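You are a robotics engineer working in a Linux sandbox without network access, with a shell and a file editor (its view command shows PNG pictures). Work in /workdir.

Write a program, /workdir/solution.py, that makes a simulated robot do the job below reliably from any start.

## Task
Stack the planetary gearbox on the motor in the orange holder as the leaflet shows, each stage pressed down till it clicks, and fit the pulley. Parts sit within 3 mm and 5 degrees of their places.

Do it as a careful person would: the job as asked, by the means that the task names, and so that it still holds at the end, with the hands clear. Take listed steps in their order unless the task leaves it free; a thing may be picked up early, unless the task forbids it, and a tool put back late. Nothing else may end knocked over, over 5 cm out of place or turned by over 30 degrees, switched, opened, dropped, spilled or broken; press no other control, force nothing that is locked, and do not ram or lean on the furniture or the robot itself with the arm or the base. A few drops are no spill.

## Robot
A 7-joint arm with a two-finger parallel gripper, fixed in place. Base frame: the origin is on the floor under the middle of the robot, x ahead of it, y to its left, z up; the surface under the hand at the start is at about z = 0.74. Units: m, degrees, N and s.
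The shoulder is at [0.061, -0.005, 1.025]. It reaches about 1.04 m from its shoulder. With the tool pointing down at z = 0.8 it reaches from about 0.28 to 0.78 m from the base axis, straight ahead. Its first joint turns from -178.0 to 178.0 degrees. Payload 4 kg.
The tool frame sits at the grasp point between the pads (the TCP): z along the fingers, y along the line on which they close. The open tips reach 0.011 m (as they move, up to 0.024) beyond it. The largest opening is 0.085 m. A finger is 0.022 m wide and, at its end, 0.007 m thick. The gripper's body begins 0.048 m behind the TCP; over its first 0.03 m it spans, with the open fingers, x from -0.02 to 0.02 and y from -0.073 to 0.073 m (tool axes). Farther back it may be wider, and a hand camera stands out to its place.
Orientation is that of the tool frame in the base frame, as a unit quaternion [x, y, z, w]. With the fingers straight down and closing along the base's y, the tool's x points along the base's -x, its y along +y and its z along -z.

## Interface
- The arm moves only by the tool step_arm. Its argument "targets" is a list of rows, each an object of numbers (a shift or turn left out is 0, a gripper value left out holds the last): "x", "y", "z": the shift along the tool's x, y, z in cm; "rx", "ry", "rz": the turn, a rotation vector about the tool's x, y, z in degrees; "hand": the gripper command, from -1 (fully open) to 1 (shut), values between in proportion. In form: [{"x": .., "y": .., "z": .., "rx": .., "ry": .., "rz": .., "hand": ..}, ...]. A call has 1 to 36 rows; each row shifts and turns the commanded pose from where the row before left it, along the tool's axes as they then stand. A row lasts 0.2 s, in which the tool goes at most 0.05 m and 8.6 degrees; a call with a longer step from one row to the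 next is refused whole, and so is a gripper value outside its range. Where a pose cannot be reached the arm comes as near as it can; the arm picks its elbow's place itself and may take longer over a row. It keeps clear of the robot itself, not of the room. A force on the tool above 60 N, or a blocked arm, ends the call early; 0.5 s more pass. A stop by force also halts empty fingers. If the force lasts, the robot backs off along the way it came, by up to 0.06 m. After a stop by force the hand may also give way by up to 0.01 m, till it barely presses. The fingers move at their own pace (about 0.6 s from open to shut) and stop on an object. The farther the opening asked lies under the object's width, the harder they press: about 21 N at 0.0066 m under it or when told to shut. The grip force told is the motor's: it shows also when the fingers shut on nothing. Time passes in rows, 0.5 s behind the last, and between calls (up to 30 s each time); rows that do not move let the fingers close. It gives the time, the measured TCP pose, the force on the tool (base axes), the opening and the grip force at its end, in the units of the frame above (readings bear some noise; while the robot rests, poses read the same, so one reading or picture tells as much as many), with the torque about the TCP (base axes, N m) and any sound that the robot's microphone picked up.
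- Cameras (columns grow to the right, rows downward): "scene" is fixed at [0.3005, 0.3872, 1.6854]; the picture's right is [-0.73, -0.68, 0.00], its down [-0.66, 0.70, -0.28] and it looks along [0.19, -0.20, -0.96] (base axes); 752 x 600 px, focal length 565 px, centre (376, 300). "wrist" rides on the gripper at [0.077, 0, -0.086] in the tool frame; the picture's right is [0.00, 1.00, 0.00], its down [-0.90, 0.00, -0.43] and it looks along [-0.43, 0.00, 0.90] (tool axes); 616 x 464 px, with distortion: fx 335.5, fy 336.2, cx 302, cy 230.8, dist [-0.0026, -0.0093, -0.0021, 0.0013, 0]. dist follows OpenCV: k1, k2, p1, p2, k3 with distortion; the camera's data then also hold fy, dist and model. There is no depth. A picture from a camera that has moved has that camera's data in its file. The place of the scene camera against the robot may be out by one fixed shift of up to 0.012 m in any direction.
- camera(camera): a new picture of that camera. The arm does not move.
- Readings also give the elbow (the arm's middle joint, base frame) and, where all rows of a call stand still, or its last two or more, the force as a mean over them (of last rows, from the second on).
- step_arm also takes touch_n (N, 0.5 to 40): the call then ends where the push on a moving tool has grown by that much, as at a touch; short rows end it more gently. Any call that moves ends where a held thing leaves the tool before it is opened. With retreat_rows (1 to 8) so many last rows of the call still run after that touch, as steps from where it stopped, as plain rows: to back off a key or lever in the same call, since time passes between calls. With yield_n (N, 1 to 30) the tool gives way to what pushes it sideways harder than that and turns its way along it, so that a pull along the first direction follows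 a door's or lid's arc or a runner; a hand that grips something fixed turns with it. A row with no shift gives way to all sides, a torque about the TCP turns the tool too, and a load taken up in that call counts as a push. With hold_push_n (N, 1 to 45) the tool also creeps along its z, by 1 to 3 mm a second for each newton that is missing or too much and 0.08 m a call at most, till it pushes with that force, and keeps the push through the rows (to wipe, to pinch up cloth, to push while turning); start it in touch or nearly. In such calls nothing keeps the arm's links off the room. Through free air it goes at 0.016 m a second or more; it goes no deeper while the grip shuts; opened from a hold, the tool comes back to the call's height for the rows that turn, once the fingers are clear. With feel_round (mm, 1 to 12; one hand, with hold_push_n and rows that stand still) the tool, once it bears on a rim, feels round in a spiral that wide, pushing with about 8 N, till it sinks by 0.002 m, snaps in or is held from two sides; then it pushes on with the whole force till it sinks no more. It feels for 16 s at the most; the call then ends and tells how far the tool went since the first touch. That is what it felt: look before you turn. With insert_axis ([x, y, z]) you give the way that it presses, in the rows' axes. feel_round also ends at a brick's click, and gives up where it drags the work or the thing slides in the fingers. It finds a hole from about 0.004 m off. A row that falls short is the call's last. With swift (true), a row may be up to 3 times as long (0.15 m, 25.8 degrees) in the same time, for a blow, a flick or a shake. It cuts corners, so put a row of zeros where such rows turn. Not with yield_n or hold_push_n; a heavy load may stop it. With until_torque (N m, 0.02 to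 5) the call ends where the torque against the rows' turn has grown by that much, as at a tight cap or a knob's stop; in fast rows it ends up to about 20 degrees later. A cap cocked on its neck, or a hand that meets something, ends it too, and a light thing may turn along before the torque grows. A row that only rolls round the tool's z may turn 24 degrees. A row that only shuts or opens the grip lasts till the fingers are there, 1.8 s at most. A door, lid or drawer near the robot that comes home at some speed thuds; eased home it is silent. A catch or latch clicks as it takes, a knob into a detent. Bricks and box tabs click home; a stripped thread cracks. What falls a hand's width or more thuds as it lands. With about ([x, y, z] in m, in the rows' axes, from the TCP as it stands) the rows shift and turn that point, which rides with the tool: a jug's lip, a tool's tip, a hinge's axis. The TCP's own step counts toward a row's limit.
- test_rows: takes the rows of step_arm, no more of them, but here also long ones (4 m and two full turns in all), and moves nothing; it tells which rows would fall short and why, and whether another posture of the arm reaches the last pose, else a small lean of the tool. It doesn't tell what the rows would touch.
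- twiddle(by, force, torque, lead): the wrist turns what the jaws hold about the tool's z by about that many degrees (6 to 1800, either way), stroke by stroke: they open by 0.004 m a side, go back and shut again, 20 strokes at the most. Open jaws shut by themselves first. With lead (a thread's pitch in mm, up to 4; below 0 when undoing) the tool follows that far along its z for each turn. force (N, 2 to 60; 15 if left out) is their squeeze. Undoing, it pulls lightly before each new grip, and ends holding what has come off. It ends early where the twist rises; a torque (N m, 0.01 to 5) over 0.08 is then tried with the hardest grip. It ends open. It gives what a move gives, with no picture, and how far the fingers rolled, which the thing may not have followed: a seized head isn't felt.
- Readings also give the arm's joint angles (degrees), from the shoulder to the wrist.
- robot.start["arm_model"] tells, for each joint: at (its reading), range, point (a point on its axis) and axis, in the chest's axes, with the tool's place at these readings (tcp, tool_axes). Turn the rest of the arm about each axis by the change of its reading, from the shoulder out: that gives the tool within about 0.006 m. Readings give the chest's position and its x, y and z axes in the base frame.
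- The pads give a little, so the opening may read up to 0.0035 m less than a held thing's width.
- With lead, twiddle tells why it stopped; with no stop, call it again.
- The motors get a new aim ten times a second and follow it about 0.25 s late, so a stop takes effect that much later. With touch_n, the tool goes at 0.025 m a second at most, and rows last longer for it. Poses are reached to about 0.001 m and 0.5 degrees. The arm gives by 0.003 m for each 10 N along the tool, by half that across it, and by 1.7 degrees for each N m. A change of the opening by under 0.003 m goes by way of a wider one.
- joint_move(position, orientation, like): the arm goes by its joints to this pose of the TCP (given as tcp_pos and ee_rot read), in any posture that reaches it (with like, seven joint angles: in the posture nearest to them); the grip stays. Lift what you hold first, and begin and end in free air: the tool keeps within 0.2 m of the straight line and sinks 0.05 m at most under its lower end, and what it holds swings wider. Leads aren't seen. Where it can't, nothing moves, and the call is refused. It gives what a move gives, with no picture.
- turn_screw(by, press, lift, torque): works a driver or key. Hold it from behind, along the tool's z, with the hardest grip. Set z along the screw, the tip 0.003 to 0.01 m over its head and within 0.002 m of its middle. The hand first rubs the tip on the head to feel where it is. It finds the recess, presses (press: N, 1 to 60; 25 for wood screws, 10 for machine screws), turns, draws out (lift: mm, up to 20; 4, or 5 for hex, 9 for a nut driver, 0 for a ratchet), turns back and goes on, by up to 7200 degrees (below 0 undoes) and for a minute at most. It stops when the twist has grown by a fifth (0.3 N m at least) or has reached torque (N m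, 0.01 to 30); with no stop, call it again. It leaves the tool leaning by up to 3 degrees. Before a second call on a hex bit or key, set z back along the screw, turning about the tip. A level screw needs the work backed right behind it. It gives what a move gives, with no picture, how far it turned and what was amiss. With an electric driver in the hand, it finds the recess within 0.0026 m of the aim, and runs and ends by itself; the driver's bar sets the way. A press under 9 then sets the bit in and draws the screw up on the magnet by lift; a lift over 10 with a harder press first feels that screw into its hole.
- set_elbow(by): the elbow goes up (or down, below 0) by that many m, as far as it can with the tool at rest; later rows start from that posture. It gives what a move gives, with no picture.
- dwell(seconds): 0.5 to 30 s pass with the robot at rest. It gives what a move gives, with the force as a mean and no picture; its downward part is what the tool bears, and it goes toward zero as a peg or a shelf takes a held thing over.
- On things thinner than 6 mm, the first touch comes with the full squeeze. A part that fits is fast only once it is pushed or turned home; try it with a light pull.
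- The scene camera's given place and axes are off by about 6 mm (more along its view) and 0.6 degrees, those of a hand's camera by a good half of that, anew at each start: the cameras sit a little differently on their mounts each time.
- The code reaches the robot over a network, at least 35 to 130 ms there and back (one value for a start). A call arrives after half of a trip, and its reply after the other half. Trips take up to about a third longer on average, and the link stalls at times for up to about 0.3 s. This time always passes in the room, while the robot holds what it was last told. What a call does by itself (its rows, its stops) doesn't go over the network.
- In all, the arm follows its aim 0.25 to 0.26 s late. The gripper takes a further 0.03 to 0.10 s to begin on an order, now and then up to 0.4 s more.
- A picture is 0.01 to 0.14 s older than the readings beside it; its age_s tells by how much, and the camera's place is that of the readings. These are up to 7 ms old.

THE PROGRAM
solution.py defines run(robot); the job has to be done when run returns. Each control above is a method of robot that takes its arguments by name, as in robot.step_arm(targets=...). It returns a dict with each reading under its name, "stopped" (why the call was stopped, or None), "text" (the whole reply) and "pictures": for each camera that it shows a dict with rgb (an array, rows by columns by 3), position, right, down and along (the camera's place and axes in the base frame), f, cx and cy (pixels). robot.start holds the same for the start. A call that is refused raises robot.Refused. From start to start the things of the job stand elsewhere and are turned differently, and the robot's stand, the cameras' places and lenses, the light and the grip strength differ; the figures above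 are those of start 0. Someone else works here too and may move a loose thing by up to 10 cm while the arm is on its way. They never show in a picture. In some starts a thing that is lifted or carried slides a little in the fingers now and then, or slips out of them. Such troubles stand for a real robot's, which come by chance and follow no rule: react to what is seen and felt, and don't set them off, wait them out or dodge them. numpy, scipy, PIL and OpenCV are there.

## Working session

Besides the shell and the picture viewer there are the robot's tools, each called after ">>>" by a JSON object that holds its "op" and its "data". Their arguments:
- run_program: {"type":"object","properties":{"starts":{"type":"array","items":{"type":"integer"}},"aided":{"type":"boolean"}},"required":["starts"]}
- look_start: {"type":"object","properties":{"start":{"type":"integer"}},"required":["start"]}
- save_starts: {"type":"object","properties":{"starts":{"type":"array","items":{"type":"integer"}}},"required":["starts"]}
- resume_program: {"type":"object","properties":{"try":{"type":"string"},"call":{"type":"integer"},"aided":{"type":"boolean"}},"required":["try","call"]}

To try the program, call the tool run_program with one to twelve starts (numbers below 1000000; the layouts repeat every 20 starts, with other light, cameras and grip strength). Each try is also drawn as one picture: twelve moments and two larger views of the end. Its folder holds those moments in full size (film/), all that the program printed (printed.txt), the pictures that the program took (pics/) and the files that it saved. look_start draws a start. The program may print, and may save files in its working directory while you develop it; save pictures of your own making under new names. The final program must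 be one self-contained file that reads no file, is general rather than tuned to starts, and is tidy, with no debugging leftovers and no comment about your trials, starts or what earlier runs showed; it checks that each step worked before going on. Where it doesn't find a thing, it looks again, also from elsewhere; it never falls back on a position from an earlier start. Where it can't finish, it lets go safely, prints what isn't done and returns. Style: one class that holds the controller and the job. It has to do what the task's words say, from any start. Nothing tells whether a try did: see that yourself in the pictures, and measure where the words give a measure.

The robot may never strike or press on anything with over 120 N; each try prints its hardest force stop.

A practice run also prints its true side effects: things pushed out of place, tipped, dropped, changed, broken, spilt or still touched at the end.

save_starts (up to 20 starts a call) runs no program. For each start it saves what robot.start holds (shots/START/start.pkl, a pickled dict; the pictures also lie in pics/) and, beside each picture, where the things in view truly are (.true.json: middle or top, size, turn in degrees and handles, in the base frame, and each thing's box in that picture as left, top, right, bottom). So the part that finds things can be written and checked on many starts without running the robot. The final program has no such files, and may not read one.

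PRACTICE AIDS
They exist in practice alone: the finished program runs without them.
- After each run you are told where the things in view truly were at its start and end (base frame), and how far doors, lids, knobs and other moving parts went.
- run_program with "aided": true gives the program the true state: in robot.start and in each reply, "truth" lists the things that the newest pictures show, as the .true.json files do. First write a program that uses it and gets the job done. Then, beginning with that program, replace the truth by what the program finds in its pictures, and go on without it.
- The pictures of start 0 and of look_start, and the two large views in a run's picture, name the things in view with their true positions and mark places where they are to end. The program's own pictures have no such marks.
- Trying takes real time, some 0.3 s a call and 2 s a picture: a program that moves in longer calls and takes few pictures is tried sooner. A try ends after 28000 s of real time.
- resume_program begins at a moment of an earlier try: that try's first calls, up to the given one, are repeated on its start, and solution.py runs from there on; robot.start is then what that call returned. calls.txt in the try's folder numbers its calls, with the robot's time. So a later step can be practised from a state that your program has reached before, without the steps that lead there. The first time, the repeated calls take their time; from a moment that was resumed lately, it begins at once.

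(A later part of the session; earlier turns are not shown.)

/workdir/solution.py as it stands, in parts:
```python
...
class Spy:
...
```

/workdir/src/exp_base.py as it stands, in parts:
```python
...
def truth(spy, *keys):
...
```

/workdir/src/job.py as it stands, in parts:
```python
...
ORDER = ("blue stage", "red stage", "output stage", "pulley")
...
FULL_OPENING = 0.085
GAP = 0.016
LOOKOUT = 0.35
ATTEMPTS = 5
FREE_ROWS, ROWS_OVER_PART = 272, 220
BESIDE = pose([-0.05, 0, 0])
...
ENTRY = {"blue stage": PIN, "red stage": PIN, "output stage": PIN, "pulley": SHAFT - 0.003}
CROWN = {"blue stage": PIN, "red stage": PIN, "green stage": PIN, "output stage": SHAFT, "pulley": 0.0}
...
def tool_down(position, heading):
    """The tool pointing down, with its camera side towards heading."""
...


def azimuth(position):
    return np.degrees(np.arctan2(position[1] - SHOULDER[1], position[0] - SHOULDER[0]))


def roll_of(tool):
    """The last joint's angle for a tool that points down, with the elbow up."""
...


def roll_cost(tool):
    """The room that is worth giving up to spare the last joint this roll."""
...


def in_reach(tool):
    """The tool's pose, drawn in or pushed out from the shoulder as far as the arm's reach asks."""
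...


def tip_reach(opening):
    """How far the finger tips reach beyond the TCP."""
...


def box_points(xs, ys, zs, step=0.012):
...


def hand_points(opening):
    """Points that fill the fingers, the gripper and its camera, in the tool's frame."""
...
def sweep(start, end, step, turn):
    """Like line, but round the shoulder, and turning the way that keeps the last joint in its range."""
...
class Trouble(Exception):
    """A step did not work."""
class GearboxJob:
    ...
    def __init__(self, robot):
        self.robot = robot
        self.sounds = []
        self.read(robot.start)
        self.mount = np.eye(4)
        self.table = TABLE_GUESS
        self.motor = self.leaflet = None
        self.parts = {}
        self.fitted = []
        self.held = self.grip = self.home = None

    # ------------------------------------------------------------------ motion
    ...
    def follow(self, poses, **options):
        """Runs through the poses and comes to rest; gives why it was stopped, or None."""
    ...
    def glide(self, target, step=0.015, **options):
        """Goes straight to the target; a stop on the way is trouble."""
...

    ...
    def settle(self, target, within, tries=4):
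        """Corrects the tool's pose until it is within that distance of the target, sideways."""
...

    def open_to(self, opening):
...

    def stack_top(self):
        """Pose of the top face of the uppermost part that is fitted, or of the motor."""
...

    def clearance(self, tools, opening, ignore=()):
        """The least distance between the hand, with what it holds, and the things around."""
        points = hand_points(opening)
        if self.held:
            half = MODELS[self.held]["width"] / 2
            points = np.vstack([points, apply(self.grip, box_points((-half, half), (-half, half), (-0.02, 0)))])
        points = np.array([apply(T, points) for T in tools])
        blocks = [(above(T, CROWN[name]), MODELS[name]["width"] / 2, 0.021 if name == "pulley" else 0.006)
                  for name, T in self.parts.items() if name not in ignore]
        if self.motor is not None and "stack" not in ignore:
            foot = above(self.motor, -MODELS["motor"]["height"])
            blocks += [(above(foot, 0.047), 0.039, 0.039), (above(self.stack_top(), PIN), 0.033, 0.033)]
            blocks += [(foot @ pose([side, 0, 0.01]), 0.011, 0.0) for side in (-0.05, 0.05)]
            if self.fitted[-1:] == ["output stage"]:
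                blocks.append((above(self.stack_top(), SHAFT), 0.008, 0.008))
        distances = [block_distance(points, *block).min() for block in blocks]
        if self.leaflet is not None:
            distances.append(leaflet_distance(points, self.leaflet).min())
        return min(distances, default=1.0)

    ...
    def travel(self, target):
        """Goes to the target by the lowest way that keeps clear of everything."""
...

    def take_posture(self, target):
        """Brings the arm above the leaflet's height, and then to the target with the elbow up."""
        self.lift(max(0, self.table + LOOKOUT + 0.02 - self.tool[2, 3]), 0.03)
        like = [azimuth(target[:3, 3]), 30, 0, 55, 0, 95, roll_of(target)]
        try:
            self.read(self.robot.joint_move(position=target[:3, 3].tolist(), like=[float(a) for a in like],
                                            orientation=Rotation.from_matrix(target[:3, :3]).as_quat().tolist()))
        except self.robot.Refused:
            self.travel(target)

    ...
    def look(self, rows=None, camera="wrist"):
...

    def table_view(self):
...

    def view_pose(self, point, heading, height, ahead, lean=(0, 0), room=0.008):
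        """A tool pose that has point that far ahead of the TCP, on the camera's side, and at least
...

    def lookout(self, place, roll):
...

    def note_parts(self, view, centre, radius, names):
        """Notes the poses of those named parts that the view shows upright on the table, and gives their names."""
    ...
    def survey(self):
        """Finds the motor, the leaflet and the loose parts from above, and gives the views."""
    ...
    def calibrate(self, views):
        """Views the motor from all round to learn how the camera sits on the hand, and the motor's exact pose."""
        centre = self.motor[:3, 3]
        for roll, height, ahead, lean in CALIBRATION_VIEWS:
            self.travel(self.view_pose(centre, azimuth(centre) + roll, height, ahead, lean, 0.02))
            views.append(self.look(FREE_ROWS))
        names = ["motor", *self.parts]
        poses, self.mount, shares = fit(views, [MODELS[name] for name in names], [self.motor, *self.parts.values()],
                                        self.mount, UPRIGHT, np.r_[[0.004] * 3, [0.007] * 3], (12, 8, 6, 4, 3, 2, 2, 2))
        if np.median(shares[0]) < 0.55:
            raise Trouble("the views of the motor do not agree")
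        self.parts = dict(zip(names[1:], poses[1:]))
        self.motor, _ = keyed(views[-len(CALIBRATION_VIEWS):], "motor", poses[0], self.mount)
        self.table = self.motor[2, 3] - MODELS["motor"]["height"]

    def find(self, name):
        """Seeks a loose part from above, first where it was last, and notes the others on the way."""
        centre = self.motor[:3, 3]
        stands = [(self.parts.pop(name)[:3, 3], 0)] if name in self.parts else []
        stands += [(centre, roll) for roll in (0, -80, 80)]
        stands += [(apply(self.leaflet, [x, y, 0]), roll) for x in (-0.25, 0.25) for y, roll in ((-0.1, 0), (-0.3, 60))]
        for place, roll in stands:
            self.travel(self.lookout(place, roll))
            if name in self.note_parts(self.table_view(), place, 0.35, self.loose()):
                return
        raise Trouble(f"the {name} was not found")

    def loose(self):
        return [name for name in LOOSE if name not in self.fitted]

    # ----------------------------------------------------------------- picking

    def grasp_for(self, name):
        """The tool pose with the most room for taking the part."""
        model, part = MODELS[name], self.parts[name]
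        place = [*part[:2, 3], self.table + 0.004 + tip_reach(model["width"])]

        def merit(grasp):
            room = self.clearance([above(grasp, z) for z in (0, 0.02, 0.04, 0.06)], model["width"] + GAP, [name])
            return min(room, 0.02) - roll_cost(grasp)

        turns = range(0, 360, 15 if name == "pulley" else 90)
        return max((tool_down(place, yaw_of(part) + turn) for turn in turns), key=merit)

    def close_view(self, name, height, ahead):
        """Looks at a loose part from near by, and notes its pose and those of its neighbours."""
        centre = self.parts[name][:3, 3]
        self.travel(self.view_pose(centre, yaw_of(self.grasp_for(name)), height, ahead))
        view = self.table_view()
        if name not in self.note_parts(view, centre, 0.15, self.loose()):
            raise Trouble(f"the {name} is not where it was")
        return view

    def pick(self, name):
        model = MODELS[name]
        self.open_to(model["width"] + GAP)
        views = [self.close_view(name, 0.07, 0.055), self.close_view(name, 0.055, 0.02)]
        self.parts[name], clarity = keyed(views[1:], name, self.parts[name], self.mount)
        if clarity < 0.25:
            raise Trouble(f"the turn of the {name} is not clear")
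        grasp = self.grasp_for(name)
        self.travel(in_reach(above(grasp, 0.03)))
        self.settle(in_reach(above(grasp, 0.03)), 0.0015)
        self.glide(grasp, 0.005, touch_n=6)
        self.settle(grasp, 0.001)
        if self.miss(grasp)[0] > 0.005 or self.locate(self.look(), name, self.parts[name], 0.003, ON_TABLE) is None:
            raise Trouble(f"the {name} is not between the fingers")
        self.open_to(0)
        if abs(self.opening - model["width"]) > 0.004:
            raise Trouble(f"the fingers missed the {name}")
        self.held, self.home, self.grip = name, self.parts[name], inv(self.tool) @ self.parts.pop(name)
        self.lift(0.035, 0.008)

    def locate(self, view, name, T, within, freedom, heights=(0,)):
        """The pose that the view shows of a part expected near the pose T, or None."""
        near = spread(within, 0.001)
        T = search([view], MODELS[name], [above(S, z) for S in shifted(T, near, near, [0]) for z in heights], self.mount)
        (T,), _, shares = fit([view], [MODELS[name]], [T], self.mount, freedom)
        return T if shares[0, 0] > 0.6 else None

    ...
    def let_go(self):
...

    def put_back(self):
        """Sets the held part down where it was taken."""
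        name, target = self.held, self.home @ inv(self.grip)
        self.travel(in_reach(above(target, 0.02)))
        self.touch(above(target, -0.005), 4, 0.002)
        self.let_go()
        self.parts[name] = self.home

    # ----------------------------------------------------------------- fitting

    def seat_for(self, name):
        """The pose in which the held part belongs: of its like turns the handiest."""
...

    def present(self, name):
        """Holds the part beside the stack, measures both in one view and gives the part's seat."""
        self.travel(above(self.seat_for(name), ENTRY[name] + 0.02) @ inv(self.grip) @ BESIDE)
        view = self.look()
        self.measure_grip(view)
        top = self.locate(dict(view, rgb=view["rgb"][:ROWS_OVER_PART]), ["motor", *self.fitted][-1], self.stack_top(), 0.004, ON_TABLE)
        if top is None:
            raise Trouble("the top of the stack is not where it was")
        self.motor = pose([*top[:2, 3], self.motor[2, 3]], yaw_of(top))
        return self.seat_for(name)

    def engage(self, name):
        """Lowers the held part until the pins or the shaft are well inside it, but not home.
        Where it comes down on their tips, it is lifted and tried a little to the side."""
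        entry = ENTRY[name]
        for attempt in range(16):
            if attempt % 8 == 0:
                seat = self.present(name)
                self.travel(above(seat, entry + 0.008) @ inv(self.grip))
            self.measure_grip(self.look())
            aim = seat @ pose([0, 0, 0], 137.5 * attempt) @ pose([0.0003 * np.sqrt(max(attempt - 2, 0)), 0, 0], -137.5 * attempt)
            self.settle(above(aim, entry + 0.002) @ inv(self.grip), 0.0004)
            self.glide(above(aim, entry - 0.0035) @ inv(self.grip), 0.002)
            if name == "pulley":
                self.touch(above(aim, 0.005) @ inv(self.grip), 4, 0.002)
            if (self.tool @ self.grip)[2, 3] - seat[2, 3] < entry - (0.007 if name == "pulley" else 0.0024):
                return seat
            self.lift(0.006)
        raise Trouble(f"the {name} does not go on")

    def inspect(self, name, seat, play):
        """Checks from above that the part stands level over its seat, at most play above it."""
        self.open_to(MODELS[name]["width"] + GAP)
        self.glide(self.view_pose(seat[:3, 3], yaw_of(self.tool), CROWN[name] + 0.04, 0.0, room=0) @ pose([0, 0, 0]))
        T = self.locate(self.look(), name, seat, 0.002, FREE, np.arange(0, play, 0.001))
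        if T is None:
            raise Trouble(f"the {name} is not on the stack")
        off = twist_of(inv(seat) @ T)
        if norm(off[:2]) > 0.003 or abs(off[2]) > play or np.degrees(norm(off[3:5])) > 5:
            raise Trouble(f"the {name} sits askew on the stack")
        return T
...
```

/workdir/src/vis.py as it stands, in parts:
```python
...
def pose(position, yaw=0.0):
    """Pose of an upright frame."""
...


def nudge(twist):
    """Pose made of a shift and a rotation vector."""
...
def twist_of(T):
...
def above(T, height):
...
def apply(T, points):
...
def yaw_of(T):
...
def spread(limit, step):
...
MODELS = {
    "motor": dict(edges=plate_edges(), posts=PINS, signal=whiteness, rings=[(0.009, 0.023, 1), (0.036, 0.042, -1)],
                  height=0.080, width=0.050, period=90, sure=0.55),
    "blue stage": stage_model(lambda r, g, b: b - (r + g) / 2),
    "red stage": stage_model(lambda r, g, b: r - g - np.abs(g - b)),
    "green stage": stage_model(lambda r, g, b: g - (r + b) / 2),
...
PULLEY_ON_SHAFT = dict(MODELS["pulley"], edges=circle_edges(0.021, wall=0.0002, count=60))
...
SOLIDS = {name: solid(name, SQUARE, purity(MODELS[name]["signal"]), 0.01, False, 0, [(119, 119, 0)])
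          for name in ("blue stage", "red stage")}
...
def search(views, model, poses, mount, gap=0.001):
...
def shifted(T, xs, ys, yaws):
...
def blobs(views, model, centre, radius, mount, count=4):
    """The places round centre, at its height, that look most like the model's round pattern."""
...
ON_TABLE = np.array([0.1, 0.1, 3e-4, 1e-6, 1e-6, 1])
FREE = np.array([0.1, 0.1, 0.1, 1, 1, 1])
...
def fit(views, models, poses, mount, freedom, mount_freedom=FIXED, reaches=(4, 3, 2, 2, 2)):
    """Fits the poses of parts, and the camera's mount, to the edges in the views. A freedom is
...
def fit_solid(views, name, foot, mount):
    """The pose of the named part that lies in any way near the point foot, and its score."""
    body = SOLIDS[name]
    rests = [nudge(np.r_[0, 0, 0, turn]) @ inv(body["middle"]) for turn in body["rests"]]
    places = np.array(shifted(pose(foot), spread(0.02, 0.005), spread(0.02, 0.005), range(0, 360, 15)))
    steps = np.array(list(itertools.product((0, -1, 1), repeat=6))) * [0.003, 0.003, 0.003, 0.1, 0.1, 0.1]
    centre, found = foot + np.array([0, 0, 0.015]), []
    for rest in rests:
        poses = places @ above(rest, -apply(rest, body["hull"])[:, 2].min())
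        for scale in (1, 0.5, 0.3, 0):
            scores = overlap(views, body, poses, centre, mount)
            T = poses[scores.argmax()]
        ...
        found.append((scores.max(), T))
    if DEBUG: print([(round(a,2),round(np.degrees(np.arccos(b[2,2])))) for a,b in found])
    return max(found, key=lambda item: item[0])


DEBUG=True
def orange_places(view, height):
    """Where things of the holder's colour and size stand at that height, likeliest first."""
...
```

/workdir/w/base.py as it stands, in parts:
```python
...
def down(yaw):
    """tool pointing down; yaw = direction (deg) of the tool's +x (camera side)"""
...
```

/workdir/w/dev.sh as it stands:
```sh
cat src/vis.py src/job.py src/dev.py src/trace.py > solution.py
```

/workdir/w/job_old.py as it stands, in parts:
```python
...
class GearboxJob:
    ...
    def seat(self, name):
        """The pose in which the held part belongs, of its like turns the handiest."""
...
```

View /workdir/w/z.png

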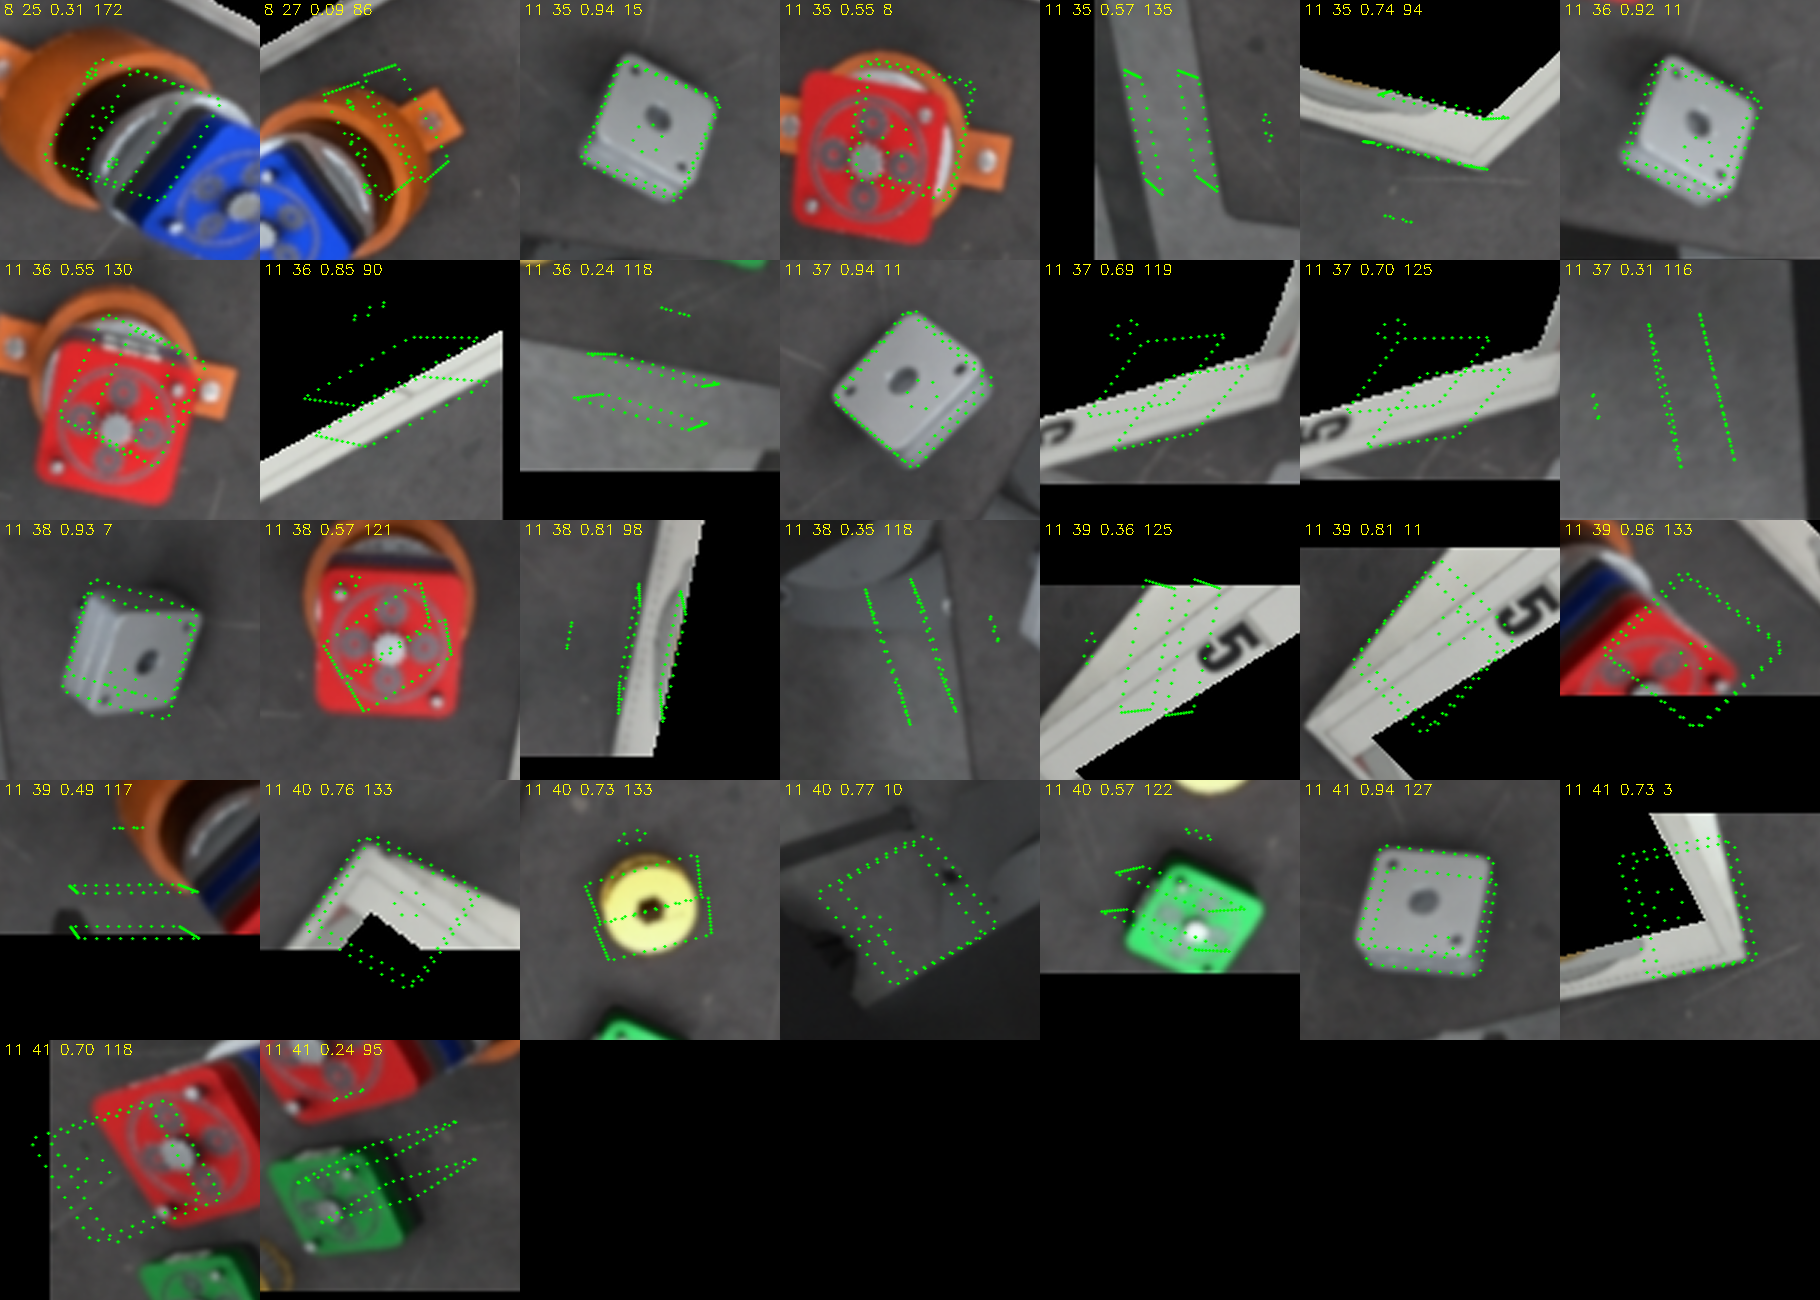

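```bash
cd /workdir && python3 - <<'E'
s=open('src/vis.py').read()
s=s.replace("    if DEBUG: print([(round(a,2),round(np.degrees(np.arccos(b[2,2])))) for a,b in found])\n","    DEBUG[:]=found\n").replace("DEBUG=True\n","DEBUG=[]\n")
open('src/vis.py','w').write(s)
s=open('src/job.py').read()
def rep(a,b):
    global s
    assert s.count(a)==1,(s.count(a),a)
    s=s.replace(a,b)
rep("ATTEMPTS = 5\n","ATTEMPTS = 10\nLEANS = (-30, -15, 0, 20, 40, 55)\n")
rep('''def azimuth(''','''def tool_leaning(point, heading, lean, width):
    """The tool with its camera side raised by lean, and its finger tips just past point."""
    tool = tool_down(point, heading) @ nudge(np.radians([0, 0, 0, 0, lean, 0]))
    return tool @ pose([0, 0, 0.006 - tip_reach(width)])


def lean_to_right(lean, tilt):
    """For a part taken with that lean of the tool and that tilt towards the camera side: the lean
    with which to set it down, and a cost of the tilt that is left. From 50 degrees it falls upright."""
    for cost, rest, slack in ((0, 0, 50), (1, 90 * np.sign(tilt), 10)):
        final = np.clip(lean + tilt - rest, LEANS[0], LEANS[-1])
        left = abs(lean + tilt - rest - final)
        if left <= slack:
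            return final, cost + 0.5 * left / slack
    return lean, 2


def azimuth(''')
rep('''        self.held = self.grip = self.home = None
''','''        self.spots = []
        self.held = self.grip = self.home = self.seat = None
''')
rep('''            half = MODELS[self.held]["width"] / 2
            points = np.vstack([points, apply(self.grip, box_points((-half, half), (-half, half), (-0.02, 0)))])
''','''            points = np.vstack([points, apply(self.grip, SOLIDS[self.held]["hull"])])
''')
rep('''    def take_posture(''','''    def carry(self, target):
        """Takes the held part to the target, low over the table for as long as the way is clear."""
        level = above(target, min(0, self.tool[2, 3] - target[2, 3]))
        way = [in_reach(T) for T in sweep(self.tool, level, 0.025, 7)]
        stopped = self.follow(list(itertools.takewhile(lambda T: self.clearance([T], self.opening) > 0.02, way)))
        if stopped:
            raise Trouble(stopped)
        self.travel(target)

    def take_posture(''')
rep('''        self.table = self.motor[2, 3] - MODELS["motor"]["height"]

''','''        self.table = self.motor[2, 3] - MODELS["motor"]["height"]
        self.spots = [T[:2, 3] for T in self.parts.values()]

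''')
a=s.index("    def find(self, name):"); b=s.index("    def loose(self):")
s=s[:a]+'''    def find(self, name):
        """Seeks a loose part from above, first where it was last, and notes the others on the way.
        Tells whether it stands upright; if it lay any other way, it has been turned."""
        places = [self.parts.pop(name)[:3, 3]] if name in self.parts else []
        places += [self.motor[:3, 3]] + [apply(self.leaflet, [x, -0.2, 0]) for x in (-0.25, 0.25)]
        for place in places:
            views = []
            for roll in (0, -100, 100):
                self.travel(self.lookout(place, roll))
                views.append(self.table_view())
                if name in self.note_parts(views[-1], place, 0.35, self.loose()):
                    return True
            T = self.find_tumbled(name, views, place)
            if T is not None:
                self.lay_out(name, T)
                return False
        raise Trouble(f"the {name} was not found")

    def find_tumbled(self, name, views, place):
        """The pose of the part if it lies in any way round that place, on the table or on the stack."""
        feet = [np.r_[blob[:2], self.table]
                for blob in blobs(views, SOLIDS[name], np.r_[place[:2], self.table + 0.015], 0.3, self.mount, 3)]
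        for foot in feet + [above(self.stack_top(), 0.003)[:3, 3]]:
            score, T = fit_solid(views, name, foot, self.mount)
            if score > 0.4:
                foot[:2] = (T @ SOLIDS[name]["middle"])[:2, 3]
                score, T = fit_solid(self.views_round(foot), name, foot, self.mount)
                if score > 0.55:
                    return T
        return None

    def views_round(self, point):
        views = []
        for roll in (100, 0, -100):
            self.travel(self.view_pose(point, azimuth(point) + roll, 0.12, 0.01, (0, 15), 0.02))
            views.append(self.table_view())
        return views

'''+s[b:]
rep('''        self.open_to(0)
        if abs(self.opening - model["width"]) > 0.004:
            raise Trouble(f"the fingers missed the {name}")
        self.held, self.home, self.grip = name, self.parts[name], inv(self.tool) @ self.parts.pop(name)
        self.lift(0.035, 0.008)

    def locate(self, view, name, T, within, freedom, heights=(0,)):
        """The pose that the view shows of a part expected near the pose T, or None."""
        near = spread(within, 0.001)
        T = search([view], MODELS[name], [above(S, z) for S in shifted(T, near, near, [0]) for z in heights], self.mount)
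        (T,), _, shares = fit([view], [MODELS[name]], [T], self.mount, freedom)
''','''        self.take(name, self.parts[name])

    def take(self, name, T):
        """Shuts the fingers on the part at the pose T, and lifts it."""
        self.open_to(0)
        if abs(self.opening - MODELS[name]["width"]) > 0.004:
            raise Trouble(f"the fingers missed the {name}")
        del self.parts[name]
        self.held, self.home, self.grip = name, T, inv(self.tool) @ T
        self.lift(0.05, 0.01)

    def locate(self, view, model, T, within, freedom, heights=(0,)):
        """The pose that the view shows of a part expected near the pose T, or None."""
        near = spread(within, 0.001)
        T = search([view], model, [above(S, z) for S in shifted(T, near, near, [0]) for z in heights], self.mount)
        (T,), _, shares = fit([view], [model], [T], self.mount, freedom)
''')
rep("self.locate(self.look(), name, self.parts[name], 0.003","self.locate(self.look(), model, self.parts[name], 0.003")
rep('''        self.parts[name] = self.home

''','''        self.parts[name], self.seat = self.home, None

    # ----------------------------------------------------------------- turning

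    def over_table(self, tool, points):
        """The tool's pose at the height where the lowest of the points clears the table."""
        return above(tool, self.table + 0.003 - apply(tool, points)[:, 2].min())

    def strain(self, tool, opening, ignore):
        """How badly the tool's pose, and the way to it along its axis, suit the room and the arm."""
        tools = [tool @ pose([0, 0, -back]) for back in (0, 0.025, 0.05)]
        room = self.clearance(tools, opening, ignore) - max(norm(in_reach(T) - T) for T in tools) * 10
        return 0.025 - min(room, 0.025) + roll_cost(tool) + (room < 0.002)

    def grasp_to_right(self, name, T, ignore):
        """The grasp from which the part at the pose T can be turned farthest towards upright,
        and the lean with which to set it down."""
        width, plans = MODELS[name]["width"], []
        for axis, side, lean in itertools.product(T[:3, :2].T, (-90, 90), LEANS):
            heading = np.degrees(np.arctan2(axis[1], axis[0])) + side
            grasp = tool_leaning((T @ SOLIDS[name]["middle"])[:3, 3], heading, lean, width)
            grasp = max(grasp, self.over_table(grasp, hand_points(width)), key=lambda tool: tool[2, 3])
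            ahead, _, up = (pose([0, 0, 0], -heading) @ T)[:3, 2]
            final, cost = lean_to_right(lean, np.degrees(np.arctan2(ahead, up)))
            if abs(axis[2]) < 0.4:
                plans.append((0.05 * cost + 1e-4 * abs(lean) + self.strain(grasp, width + GAP, ignore), grasp, final))
        cost, grasp, final = min(plans, key=lambda plan: plan[0])
        if cost > 1:
            raise Trouble(f"the hand cannot get at the {name}")
        return grasp, final

    def lay_out(self, name, T):
        """Moves a part that lies badly to a free spot, and turns it as far towards upright as the hand can."""
        body, width = SOLIDS[name], MODELS[name]["width"]
        middle = (T @ body["middle"])[:3, 3]
        ignore = [name, "stack"] if middle[2] > self.motor[2, 3] else [name]
        grasp, lean = self.grasp_to_right(name, T, ignore)
        self.parts[name] = pose(middle + [0, 0, 0.02])
        self.open_to(width + GAP + 0.008)
        self.travel(grasp @ pose([0, 0, -0.05]))
        self.settle(grasp @ pose([0, 0, -0.05]), 0.0015)
        self.glide(grasp, 0.005, touch_n=6)
        self.take(name, T)
        points = np.vstack([hand_points(width), apply(self.grip, body["hull"])])
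        put = min((self.over_table(tool_leaning([*spot, 0], azimuth(spot) + roll, lean, width), points)
                   for spot in self.spots + [middle[:2]] for roll in range(-90, 91, 30)),
                  key=lambda tool: self.strain(tool, width + GAP, []) + 0.02 * norm(tool[:3, 3] - middle))
        self.home = put @ self.grip
        self.put_back()
        self.glide(self.tool @ pose([0, 0, -0.05]))
        self.take_posture(self.lookout(self.home[:3, 3], 0))

''')
rep('''        self.travel(in_reach(above(target, 0.02)))
        self.touch(above(target, -0.005), 4, 0.002)''','''        self.travel(in_reach(above(target, 0.02)))
        self.touch(above(target, -0.003), 4, 0.002)''')
a=s.index("    def present(self, name):")
s=s[:a]+'''    def present(self, name):
        """Holds the part beside the stack, and measures both in one view to learn the part's seat."""
        self.carry(above(self.seat_for(name), ENTRY[name] + 0.02) @ inv(self.grip) @ BESIDE)
        view = self.look()
        self.measure_grip(view)
        top = self.locate(dict(view, rgb=view["rgb"][:ROWS_OVER_PART]), MODELS[["motor", *self.fitted][-1]],
                          self.stack_top(), 0.004, ON_TABLE)
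        if top is None:
            raise Trouble("the top of the stack is not where it was")
        self.motor = pose([*top[:2, 3], self.motor[2, 3]], yaw_of(top))
        self.seat = self.seat_for(name)

    def engage(self, name):
        """Lowers the held part until the pins or the shaft are well inside it, but not home.
        Where it comes down on their tips, it is lifted and tried a little to the side."""
        entry = ENTRY[name]
        for attempt in range(16):
            if attempt % 8 == 0:
                self.present(name)
                self.travel(above(self.seat, entry + 0.008) @ inv(self.grip))
            self.measure_grip(self.look())
            aside = 0.0003 * np.sqrt(max(attempt - 2, 0)) * np.exp(2.4j * attempt)
            aim = self.seat @ pose([aside.real, aside.imag, 0]) @ inv(self.grip)
            self.settle(above(aim, entry + 0.002), 0.0004)
            self.glide(above(aim, entry - 0.0035), 0.002)
            if name == "pulley":
                self.touch(above(aim, 0.005), 4, 0.002)
            if self.tool[2, 3] - aim[2, 3] < entry - (0.007 if name == "pulley" else 0.0024):
                return
            self.lift(0.006)
        raise Trouble(f"the {name} does not go on")

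    def sits(self, name, play):
        """Tells whether the part stands level over its seat, at most play above it."""
        self.open_to(MODELS[name]["width"] + GAP)
        model = PULLEY_ON_SHAFT if name == "pulley" else MODELS[name]
        for height, ahead in ((0.04, 0), (0.05, 0.03)):
            self.glide(self.view_pose(self.seat[:3, 3], yaw_of(self.tool), CROWN[name] + height, ahead, room=0))
            T = self.locate(self.look(), model, self.seat, 0.002, FREE, np.arange(0, play, 0.001))
            if T is not None:
                off = twist_of(inv(self.seat) @ T)
                if norm(off[:2]) < 0.003 and abs(off[2]) < play and np.degrees(norm(off[3:5])) < 5:
                    return True
        return False

    def press(self, name):
        """Presses the part home with the finger tips: a stage in its middle, till it clicks;
        the pulley on both sides of the shaft."""
        self.open_to(0.018 if name == "pulley" else 0)
        home = tool_down(above(self.seat, CROWN[name] + tip_reach(self.opening))[:3, 3], yaw_of(self.tool))
        self.settle(above(home, 0.02 if name == "pulley" else 0.007), 0.0015)
        for force in (8, 15, 25):
            self.touch(above(home, -0.012), force)
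            if self.tool[2, 3] - home[2, 3] < 0.002 and (name == "pulley" or "snap" in self.sounds):
                break
        else:
            raise Trouble(f"the {name} does not go home")
        self.lift(0.015)

    def fit_part(self, name):
        """Does what is left to do for the part, from wherever it is."""
        play = 0.02 if name == "pulley" else 0.005
        if self.seat is None or not (self.sits(name, play) or "snap" in self.sounds):
            self.seat = None
            if self.lost or name not in self.parts:
                if not any(self.find(name) for _ in range(4)):
                    raise Trouble(f"the {name} does not come upright")
            self.pick(name)
            self.sounds.clear()
            self.engage(name)
            self.let_go()
            if not self.sits(name, play):
                raise Trouble(f"the {name} is not over its seat")
        self.press(name)
        if not self.sits(name, 0.003):
            raise Trouble(f"the {name} is not on its seat")
        self.fitted.append(name)
        self.seat, self.lost = None, False

    def free_hand(self):
        """Sets down what the hand still holds, and draws it back."""
        name, self.lost = self.held, True
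        if name and abs(self.opening - MODELS[name]["width"]) < 0.004:
            self.lift(0.03)
            self.put_back()
        elif name:
            self.parts[name] = pose([*self.tool[:2, 3], self.table + MODELS[name]["height"]])
            self.let_go()
        self.lift(0.04)

    def run(self):
        try:
            self.calibrate(self.survey())
            for name in ORDER:
                for attempt in range(ATTEMPTS):
                    try:
                        if attempt:
                            self.free_hand()
                        self.fit_part(name)
                        break
                    except Trouble as trouble:
                        print(f"Trouble with the {name}: {trouble}")
                else:
                    break
        except (Trouble, self.robot.Refused) as trouble:
            print(f"Stopped: {trouble}")
        self.lift(0.08, 0.03)
        missing = [name for name in ORDER if name not in self.fitted]
        print("Not fitted: " + ", ".join(missing) if missing else "The gearbox is stacked and the pulley is fitted.")
'''
s=s.replace("self.held = self.grip = self.home = self.seat = None\n","self.held = self.grip = self.home = self.seat = None\n        self.lost = False\n")
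s=s.replace('''        self.open_to(0)
        if abs(self.opening - MODELS[name]["width"]) > 0.004:
            raise''','''        self.open_to(0)
        if abs(self.opening - MODELS[name]["width"]) > 0.004:
            self.open_to(FULL_OPENING)
            raise''')
open('src/job.py','w').write(s)
E
cat > src/trace.py <<'E'
import sys, time
DEG = np.array([1e3,1e3,1e3,57.3,57.3,57.3])
def tilt_of(T): return np.degrees(np.arccos(np.clip(T[2,2],-1,1)))
class DevJob(GearboxJob):
    def read(s, r): s.reply = r; return super().read(r)
    def say(s, *a): print('%3d %5.1f' % (s.robot.n, s.reply['t']), *a)
    def tr(s, name):
        k = {'pulley': 'toothed pulley', 'motor': 'arm motor', 'output stage': 'output stage'}.get(name, name.replace(' stage', ' gear stage'))
        x = s.robot.truth.get(k); return x and (x['centre'], x['yaw'], x['tilt'])
    def calibrate(s, v):
        s.say('survey', s.reply['joint angles'], list(s.parts)); super().calibrate(v); s.say('calib', twist_of(s.mount)*1000, round(s.table, 5), s.motor[:2,3]*1000, round(yaw_of(s.motor),1), s.tr('motor'))
    def measure_grip(s, v):
        b = s.grip; super().measure_grip(v)
        d = (s.grip - b)[:3,3]*1000; r = twist_of(s.grip @ inv(b))[3:]*57.3
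        if norm(d) > 0.8 or norm(r) > 0.8: s.say(' grip', s.grip[:3,3]*1000, 'moved', d, r)
    def pick(s, name):
        s.say('pick', name); super().pick(name); s.say(' picked roll %.0f force %.0f' % (roll_of(s.tool), s.reply['finger_force']), s.reply['joint angles'])
    def present(s, name):
        b = s.motor; super().present(name); s.say(' present roll %.0f' % roll_of(s.tool), (twist_of(inv(b) @ s.motor)*DEG)[[0,1,5]])
    def lift(s, h, *a):
        if h == 0.006: s.pos('  miss')
        super().lift(h, *a)
    def pos(s, tag):
        R = s.seat[:3,:3].T; s.say(tag, twist_of(inv(s.seat) @ s.tool @ s.grip)*DEG, 'F', R @ s.reply.get('mean force', s.reply['force']))
    def engage(s, name):
        super().engage(name); s.pos('  IN  ')
    def locate(s, v, model, T0, *a):
        T = super().locate(v, model, T0, *a); s.say('  locate', None if T is None else twist_of(inv(T0) @ T)*DEG); return T
    def sits(s, name, play):
        r = super().sits(name, play); s.say(' sits', r, s.tr(name)); return r
    def touch(s, target, force, *a):
        r = super().touch(target, force, *a); s.say('  touch', force, r, round((s.tool[2,3] - target[2,3])*1000, 1)); return r
    def free_hand(s, *a):
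        s.say('RECOVER', s.opening, s.tool[:3,3]*1000); return super().free_hand(*a)
    def find(s, name):
        r = super().find(name); s.say('found', r, name, s.parts[name][:3,3]*1000, s.tr(name)); return r
    def lay_out(s, name, T):
        s.say('LAY OUT', name, (T @ pose([0,0,(CROWN[name]-MODELS[name]['height'])/2]))[:3,3]*1000, round(tilt_of(T)), s.tr(name), [(round(float(a),2), round(tilt_of(b))) for a,b in DEBUG]); super().lay_out(name, T)
    def grasp_to_right(s, *a):
        g, f = super().grasp_to_right(*a); s.say('  grasp roll %.0f lean %.0f -> %.0f' % (roll_of(g), np.degrees(np.arcsin(g[2,0])), f)); return g, f
    def take(s, *a):
        s.say('  take', s.reply['joint angles'], s.reply['force']); super().take(*a)
    def put_back(s):
        super().put_back(); s.say('  put', s.tool[:3,3]*1000, 'roll %.0f' % roll_of(s.tool), s.reply['joint angles'], s.reply['force'])
def run(robot):
    spy = Spy(robot); spy.quiet = True; j = DevJob(spy); spy.job = j
    out = []
    class Tee:
        def write(s, t): out.append(t)
        def flush(s): pass
    real = sys.stdout; sys.stdout = Tee()
    try: MAIN(j)
    except Exception: traceback.print_exc(file=sys.stdout)
    sys.stdout = real; text = ''.join(out); open('trace.txt', 'w').write(text)
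    L = text.split('\n')
    print('misses', text.count('miss ['), 'layouts', text.count('LAY OUT'), 'sounds', [l.split('heard: ')[1] for l in L if 'heard: ' in l])
    print('\n'.join(l[:110] for l in L if l.startswith(('Trouble', 'Stopped', 'Not', 'The', 'Trace')) or 'Error' in l))
    pickle.dump(spy.log, open('log.pkl', 'wb'))
def MAIN(j): j.run()
E
cat > src/exp5.py <<'E'
def MAIN(j):
    """tumble parts on purpose, by dropping them aslant over a free spot, and recover them"""
    rng = np.random.default_rng(int(j.tool[0,3]*1e4))
    j.calibrate(j.survey())
    for name in ['blue stage', 'output stage', 'pulley', 'red stage', 'output stage']:
        try:
            if name not in j.parts: j.find(name)
            T = j.parts[name]
            import builtins
            g = globals(); keep = g['lean_to_right']
            goal = [90, 90, 90, 180, 126][len(getattr(j, 'done', []))]; j.done = getattr(j, 'done', []) + [name]
            def wrong(lean, tilt):
                if abs(tilt) < 45: return (55, 0) if lean == -30 else (-30, 0) if lean == 55 else (lean, 10)
                want = lean - np.sign(tilt) * (50 if goal > 150 else 30); f = np.clip(want, -30, 55)
                return f, abs(want - f) / 10
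            g['lean_to_right'] = wrong
            j.say('== tumble', name, goal)
            j.lay_out(name, T)
            if goal > 90: j.find(name)
            g['lean_to_right'] = keep
            j.say('== recover')
            for k in range(4):
                if j.find(name): break
        except Trouble as t:
            g['lean_to_right'] = keep
            print('Trouble', t)
            try: j.free_hand()
            except Trouble as t: print('Trouble', t)
E
sh w/dev.sh; cat src/exp5.py >> solution.py; python3 -c "import solution"
```

```text
(no output)
```

>>> {"op": "run_program", "data": {"starts": [0,12,14], "aided": true}}

```text
start 0: the program ran to its end; ended at 766 s after 266 calls; force stops 0; side effects: none; picture: runs/018_start0/film.png
truly, at the start (base frame, m): toothed pulley middle [0.502, 0.463, 0.749], turned -52.0 degrees; blue gear stage middle [0.518, 0.229, 0.753], turned -140.0 degrees; red gear stage middle [0.511, 0.054, 0.753], turned -124.0 degrees; output stage middle [0.592, -0.02, 0.764], turned -177.0 degrees
truly, at the end (base frame, m): toothed pulley middle [0.504, 0.46, 0.761], turned 46.0 degrees; blue gear stage middle [0.519, 0.229, 0.753], turned 118.0 degrees; red gear stage middle [0.497, 0.068, 0.753], turned -112.0 degrees; output stage middle [0.569, -0.047, 0.765], turned -8.0 degrees; arm motor middle [0.61, 0.26, 0.785], turned -90.0 degrees; planetary gearbox leaflet middle [0.791, 0.227, 0.873], turned -90.0 degrees; pine blank middle [0.9, -0.24, 0.749], turned 91.0 degrees; green gear stage middle [0.525, 0.385, 0.753], turned -98.0 degrees
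misses 0 layouts 12 sounds []
Trouble the pulley was not found
Trouble the fingers missed the output stage

start 12: the program ran to its end; ended at 375 s after 135 calls; force stops 0; side effects: none; picture: runs/018_start12/film.png
truly, at the start (base frame, m): toothed pulley middle [0.497, -0.171, 0.749], turned 127.0 degrees; blue gear stage middle [0.486, -0.041, 0.753], turned 107.0 degrees; red gear stage middle [0.335, -0.19, 0.753], turned 19.0 degrees; output stage middle [0.285, -0.346, 0.764], turned 124.0 degrees; arm motor middle [0.403, -0.248, 0.785], turned -135.0 degrees; planetary gearbox leaflet middle [0.47, -0.46, 0.873], turned -136.0 degrees; green gear stage middle [0.431, -0.099, 0.753], turned -143.0 degrees
truly, at the end (base frame, m): blue gear stage middle [0.487, -0.041, 0.753], turned 175.0 degrees; red gear stage middle [0.335, -0.19, 0.753], turned 19.0 degrees; output stage middle [0.275, -0.346, 0.765], turned -87.0 degrees; arm motor middle [0.403, -0.248, 0.785], turned -135.0 degrees; green gear stage middle [0.431, -0.099, 0.753], turned -143.0 degrees; planetary gearbox leaflet middle [0.47, -0.46, 0.873], turned -136.0 degrees
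truly, parts that move: driver chuck turns from 0 (shut) to 360 (open) degrees: 0 at the start, 0 to 0 on the way, 0 at the end
misses 0 layouts 6 sounds []
Trouble the arm fell short of its aim
Trouble the pulley was not found
Trouble the arm fell short of its aim
Trouble the fingers missed the output stage

start 14: the program ran to its end; ended at 995 s after 329 calls; force stops 0; side effects: none; picture: runs/018_start14/film.png
truly, at the start (base frame, m): toothed pulley middle [0.498, 0.297, 0.749], turned -52.0 degrees; blue gear stage middle [0.562, 0.517, 0.753], turned -119.0 degrees; red gear stage middle [0.523, 0.196, 0.753], turned 67.0 degrees; output stage middle [0.601, 0.042, 0.764], turned 78.0 degrees; arm motor middle [0.61, 0.26, 0.785], turned -90.0 degrees; green gear stage middle [0.525, 0.385, 0.753], turned -98.0 degrees
truly, at the end (base frame, m): toothed pulley middle [0.498, 0.293, 0.761], turned 4.0 degrees; blue gear stage middle [0.563, 0.516, 0.753], turned -105.0 degrees; red gear stage middle [0.51, 0.201, 0.753], turned -95.0 degrees; output stage middle [0.582, 0.042, 0.758], turned 5.0 degrees; arm motor middle [0.61, 0.26, 0.785], turned -90.0 degrees; planetary gearbox leaflet middle [0.8, 0.321, 0.873], turned -92.0 degrees
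misses 0 layouts 13 sounds []
Trouble the pulley was not found
Trouble the red stage was not found
```

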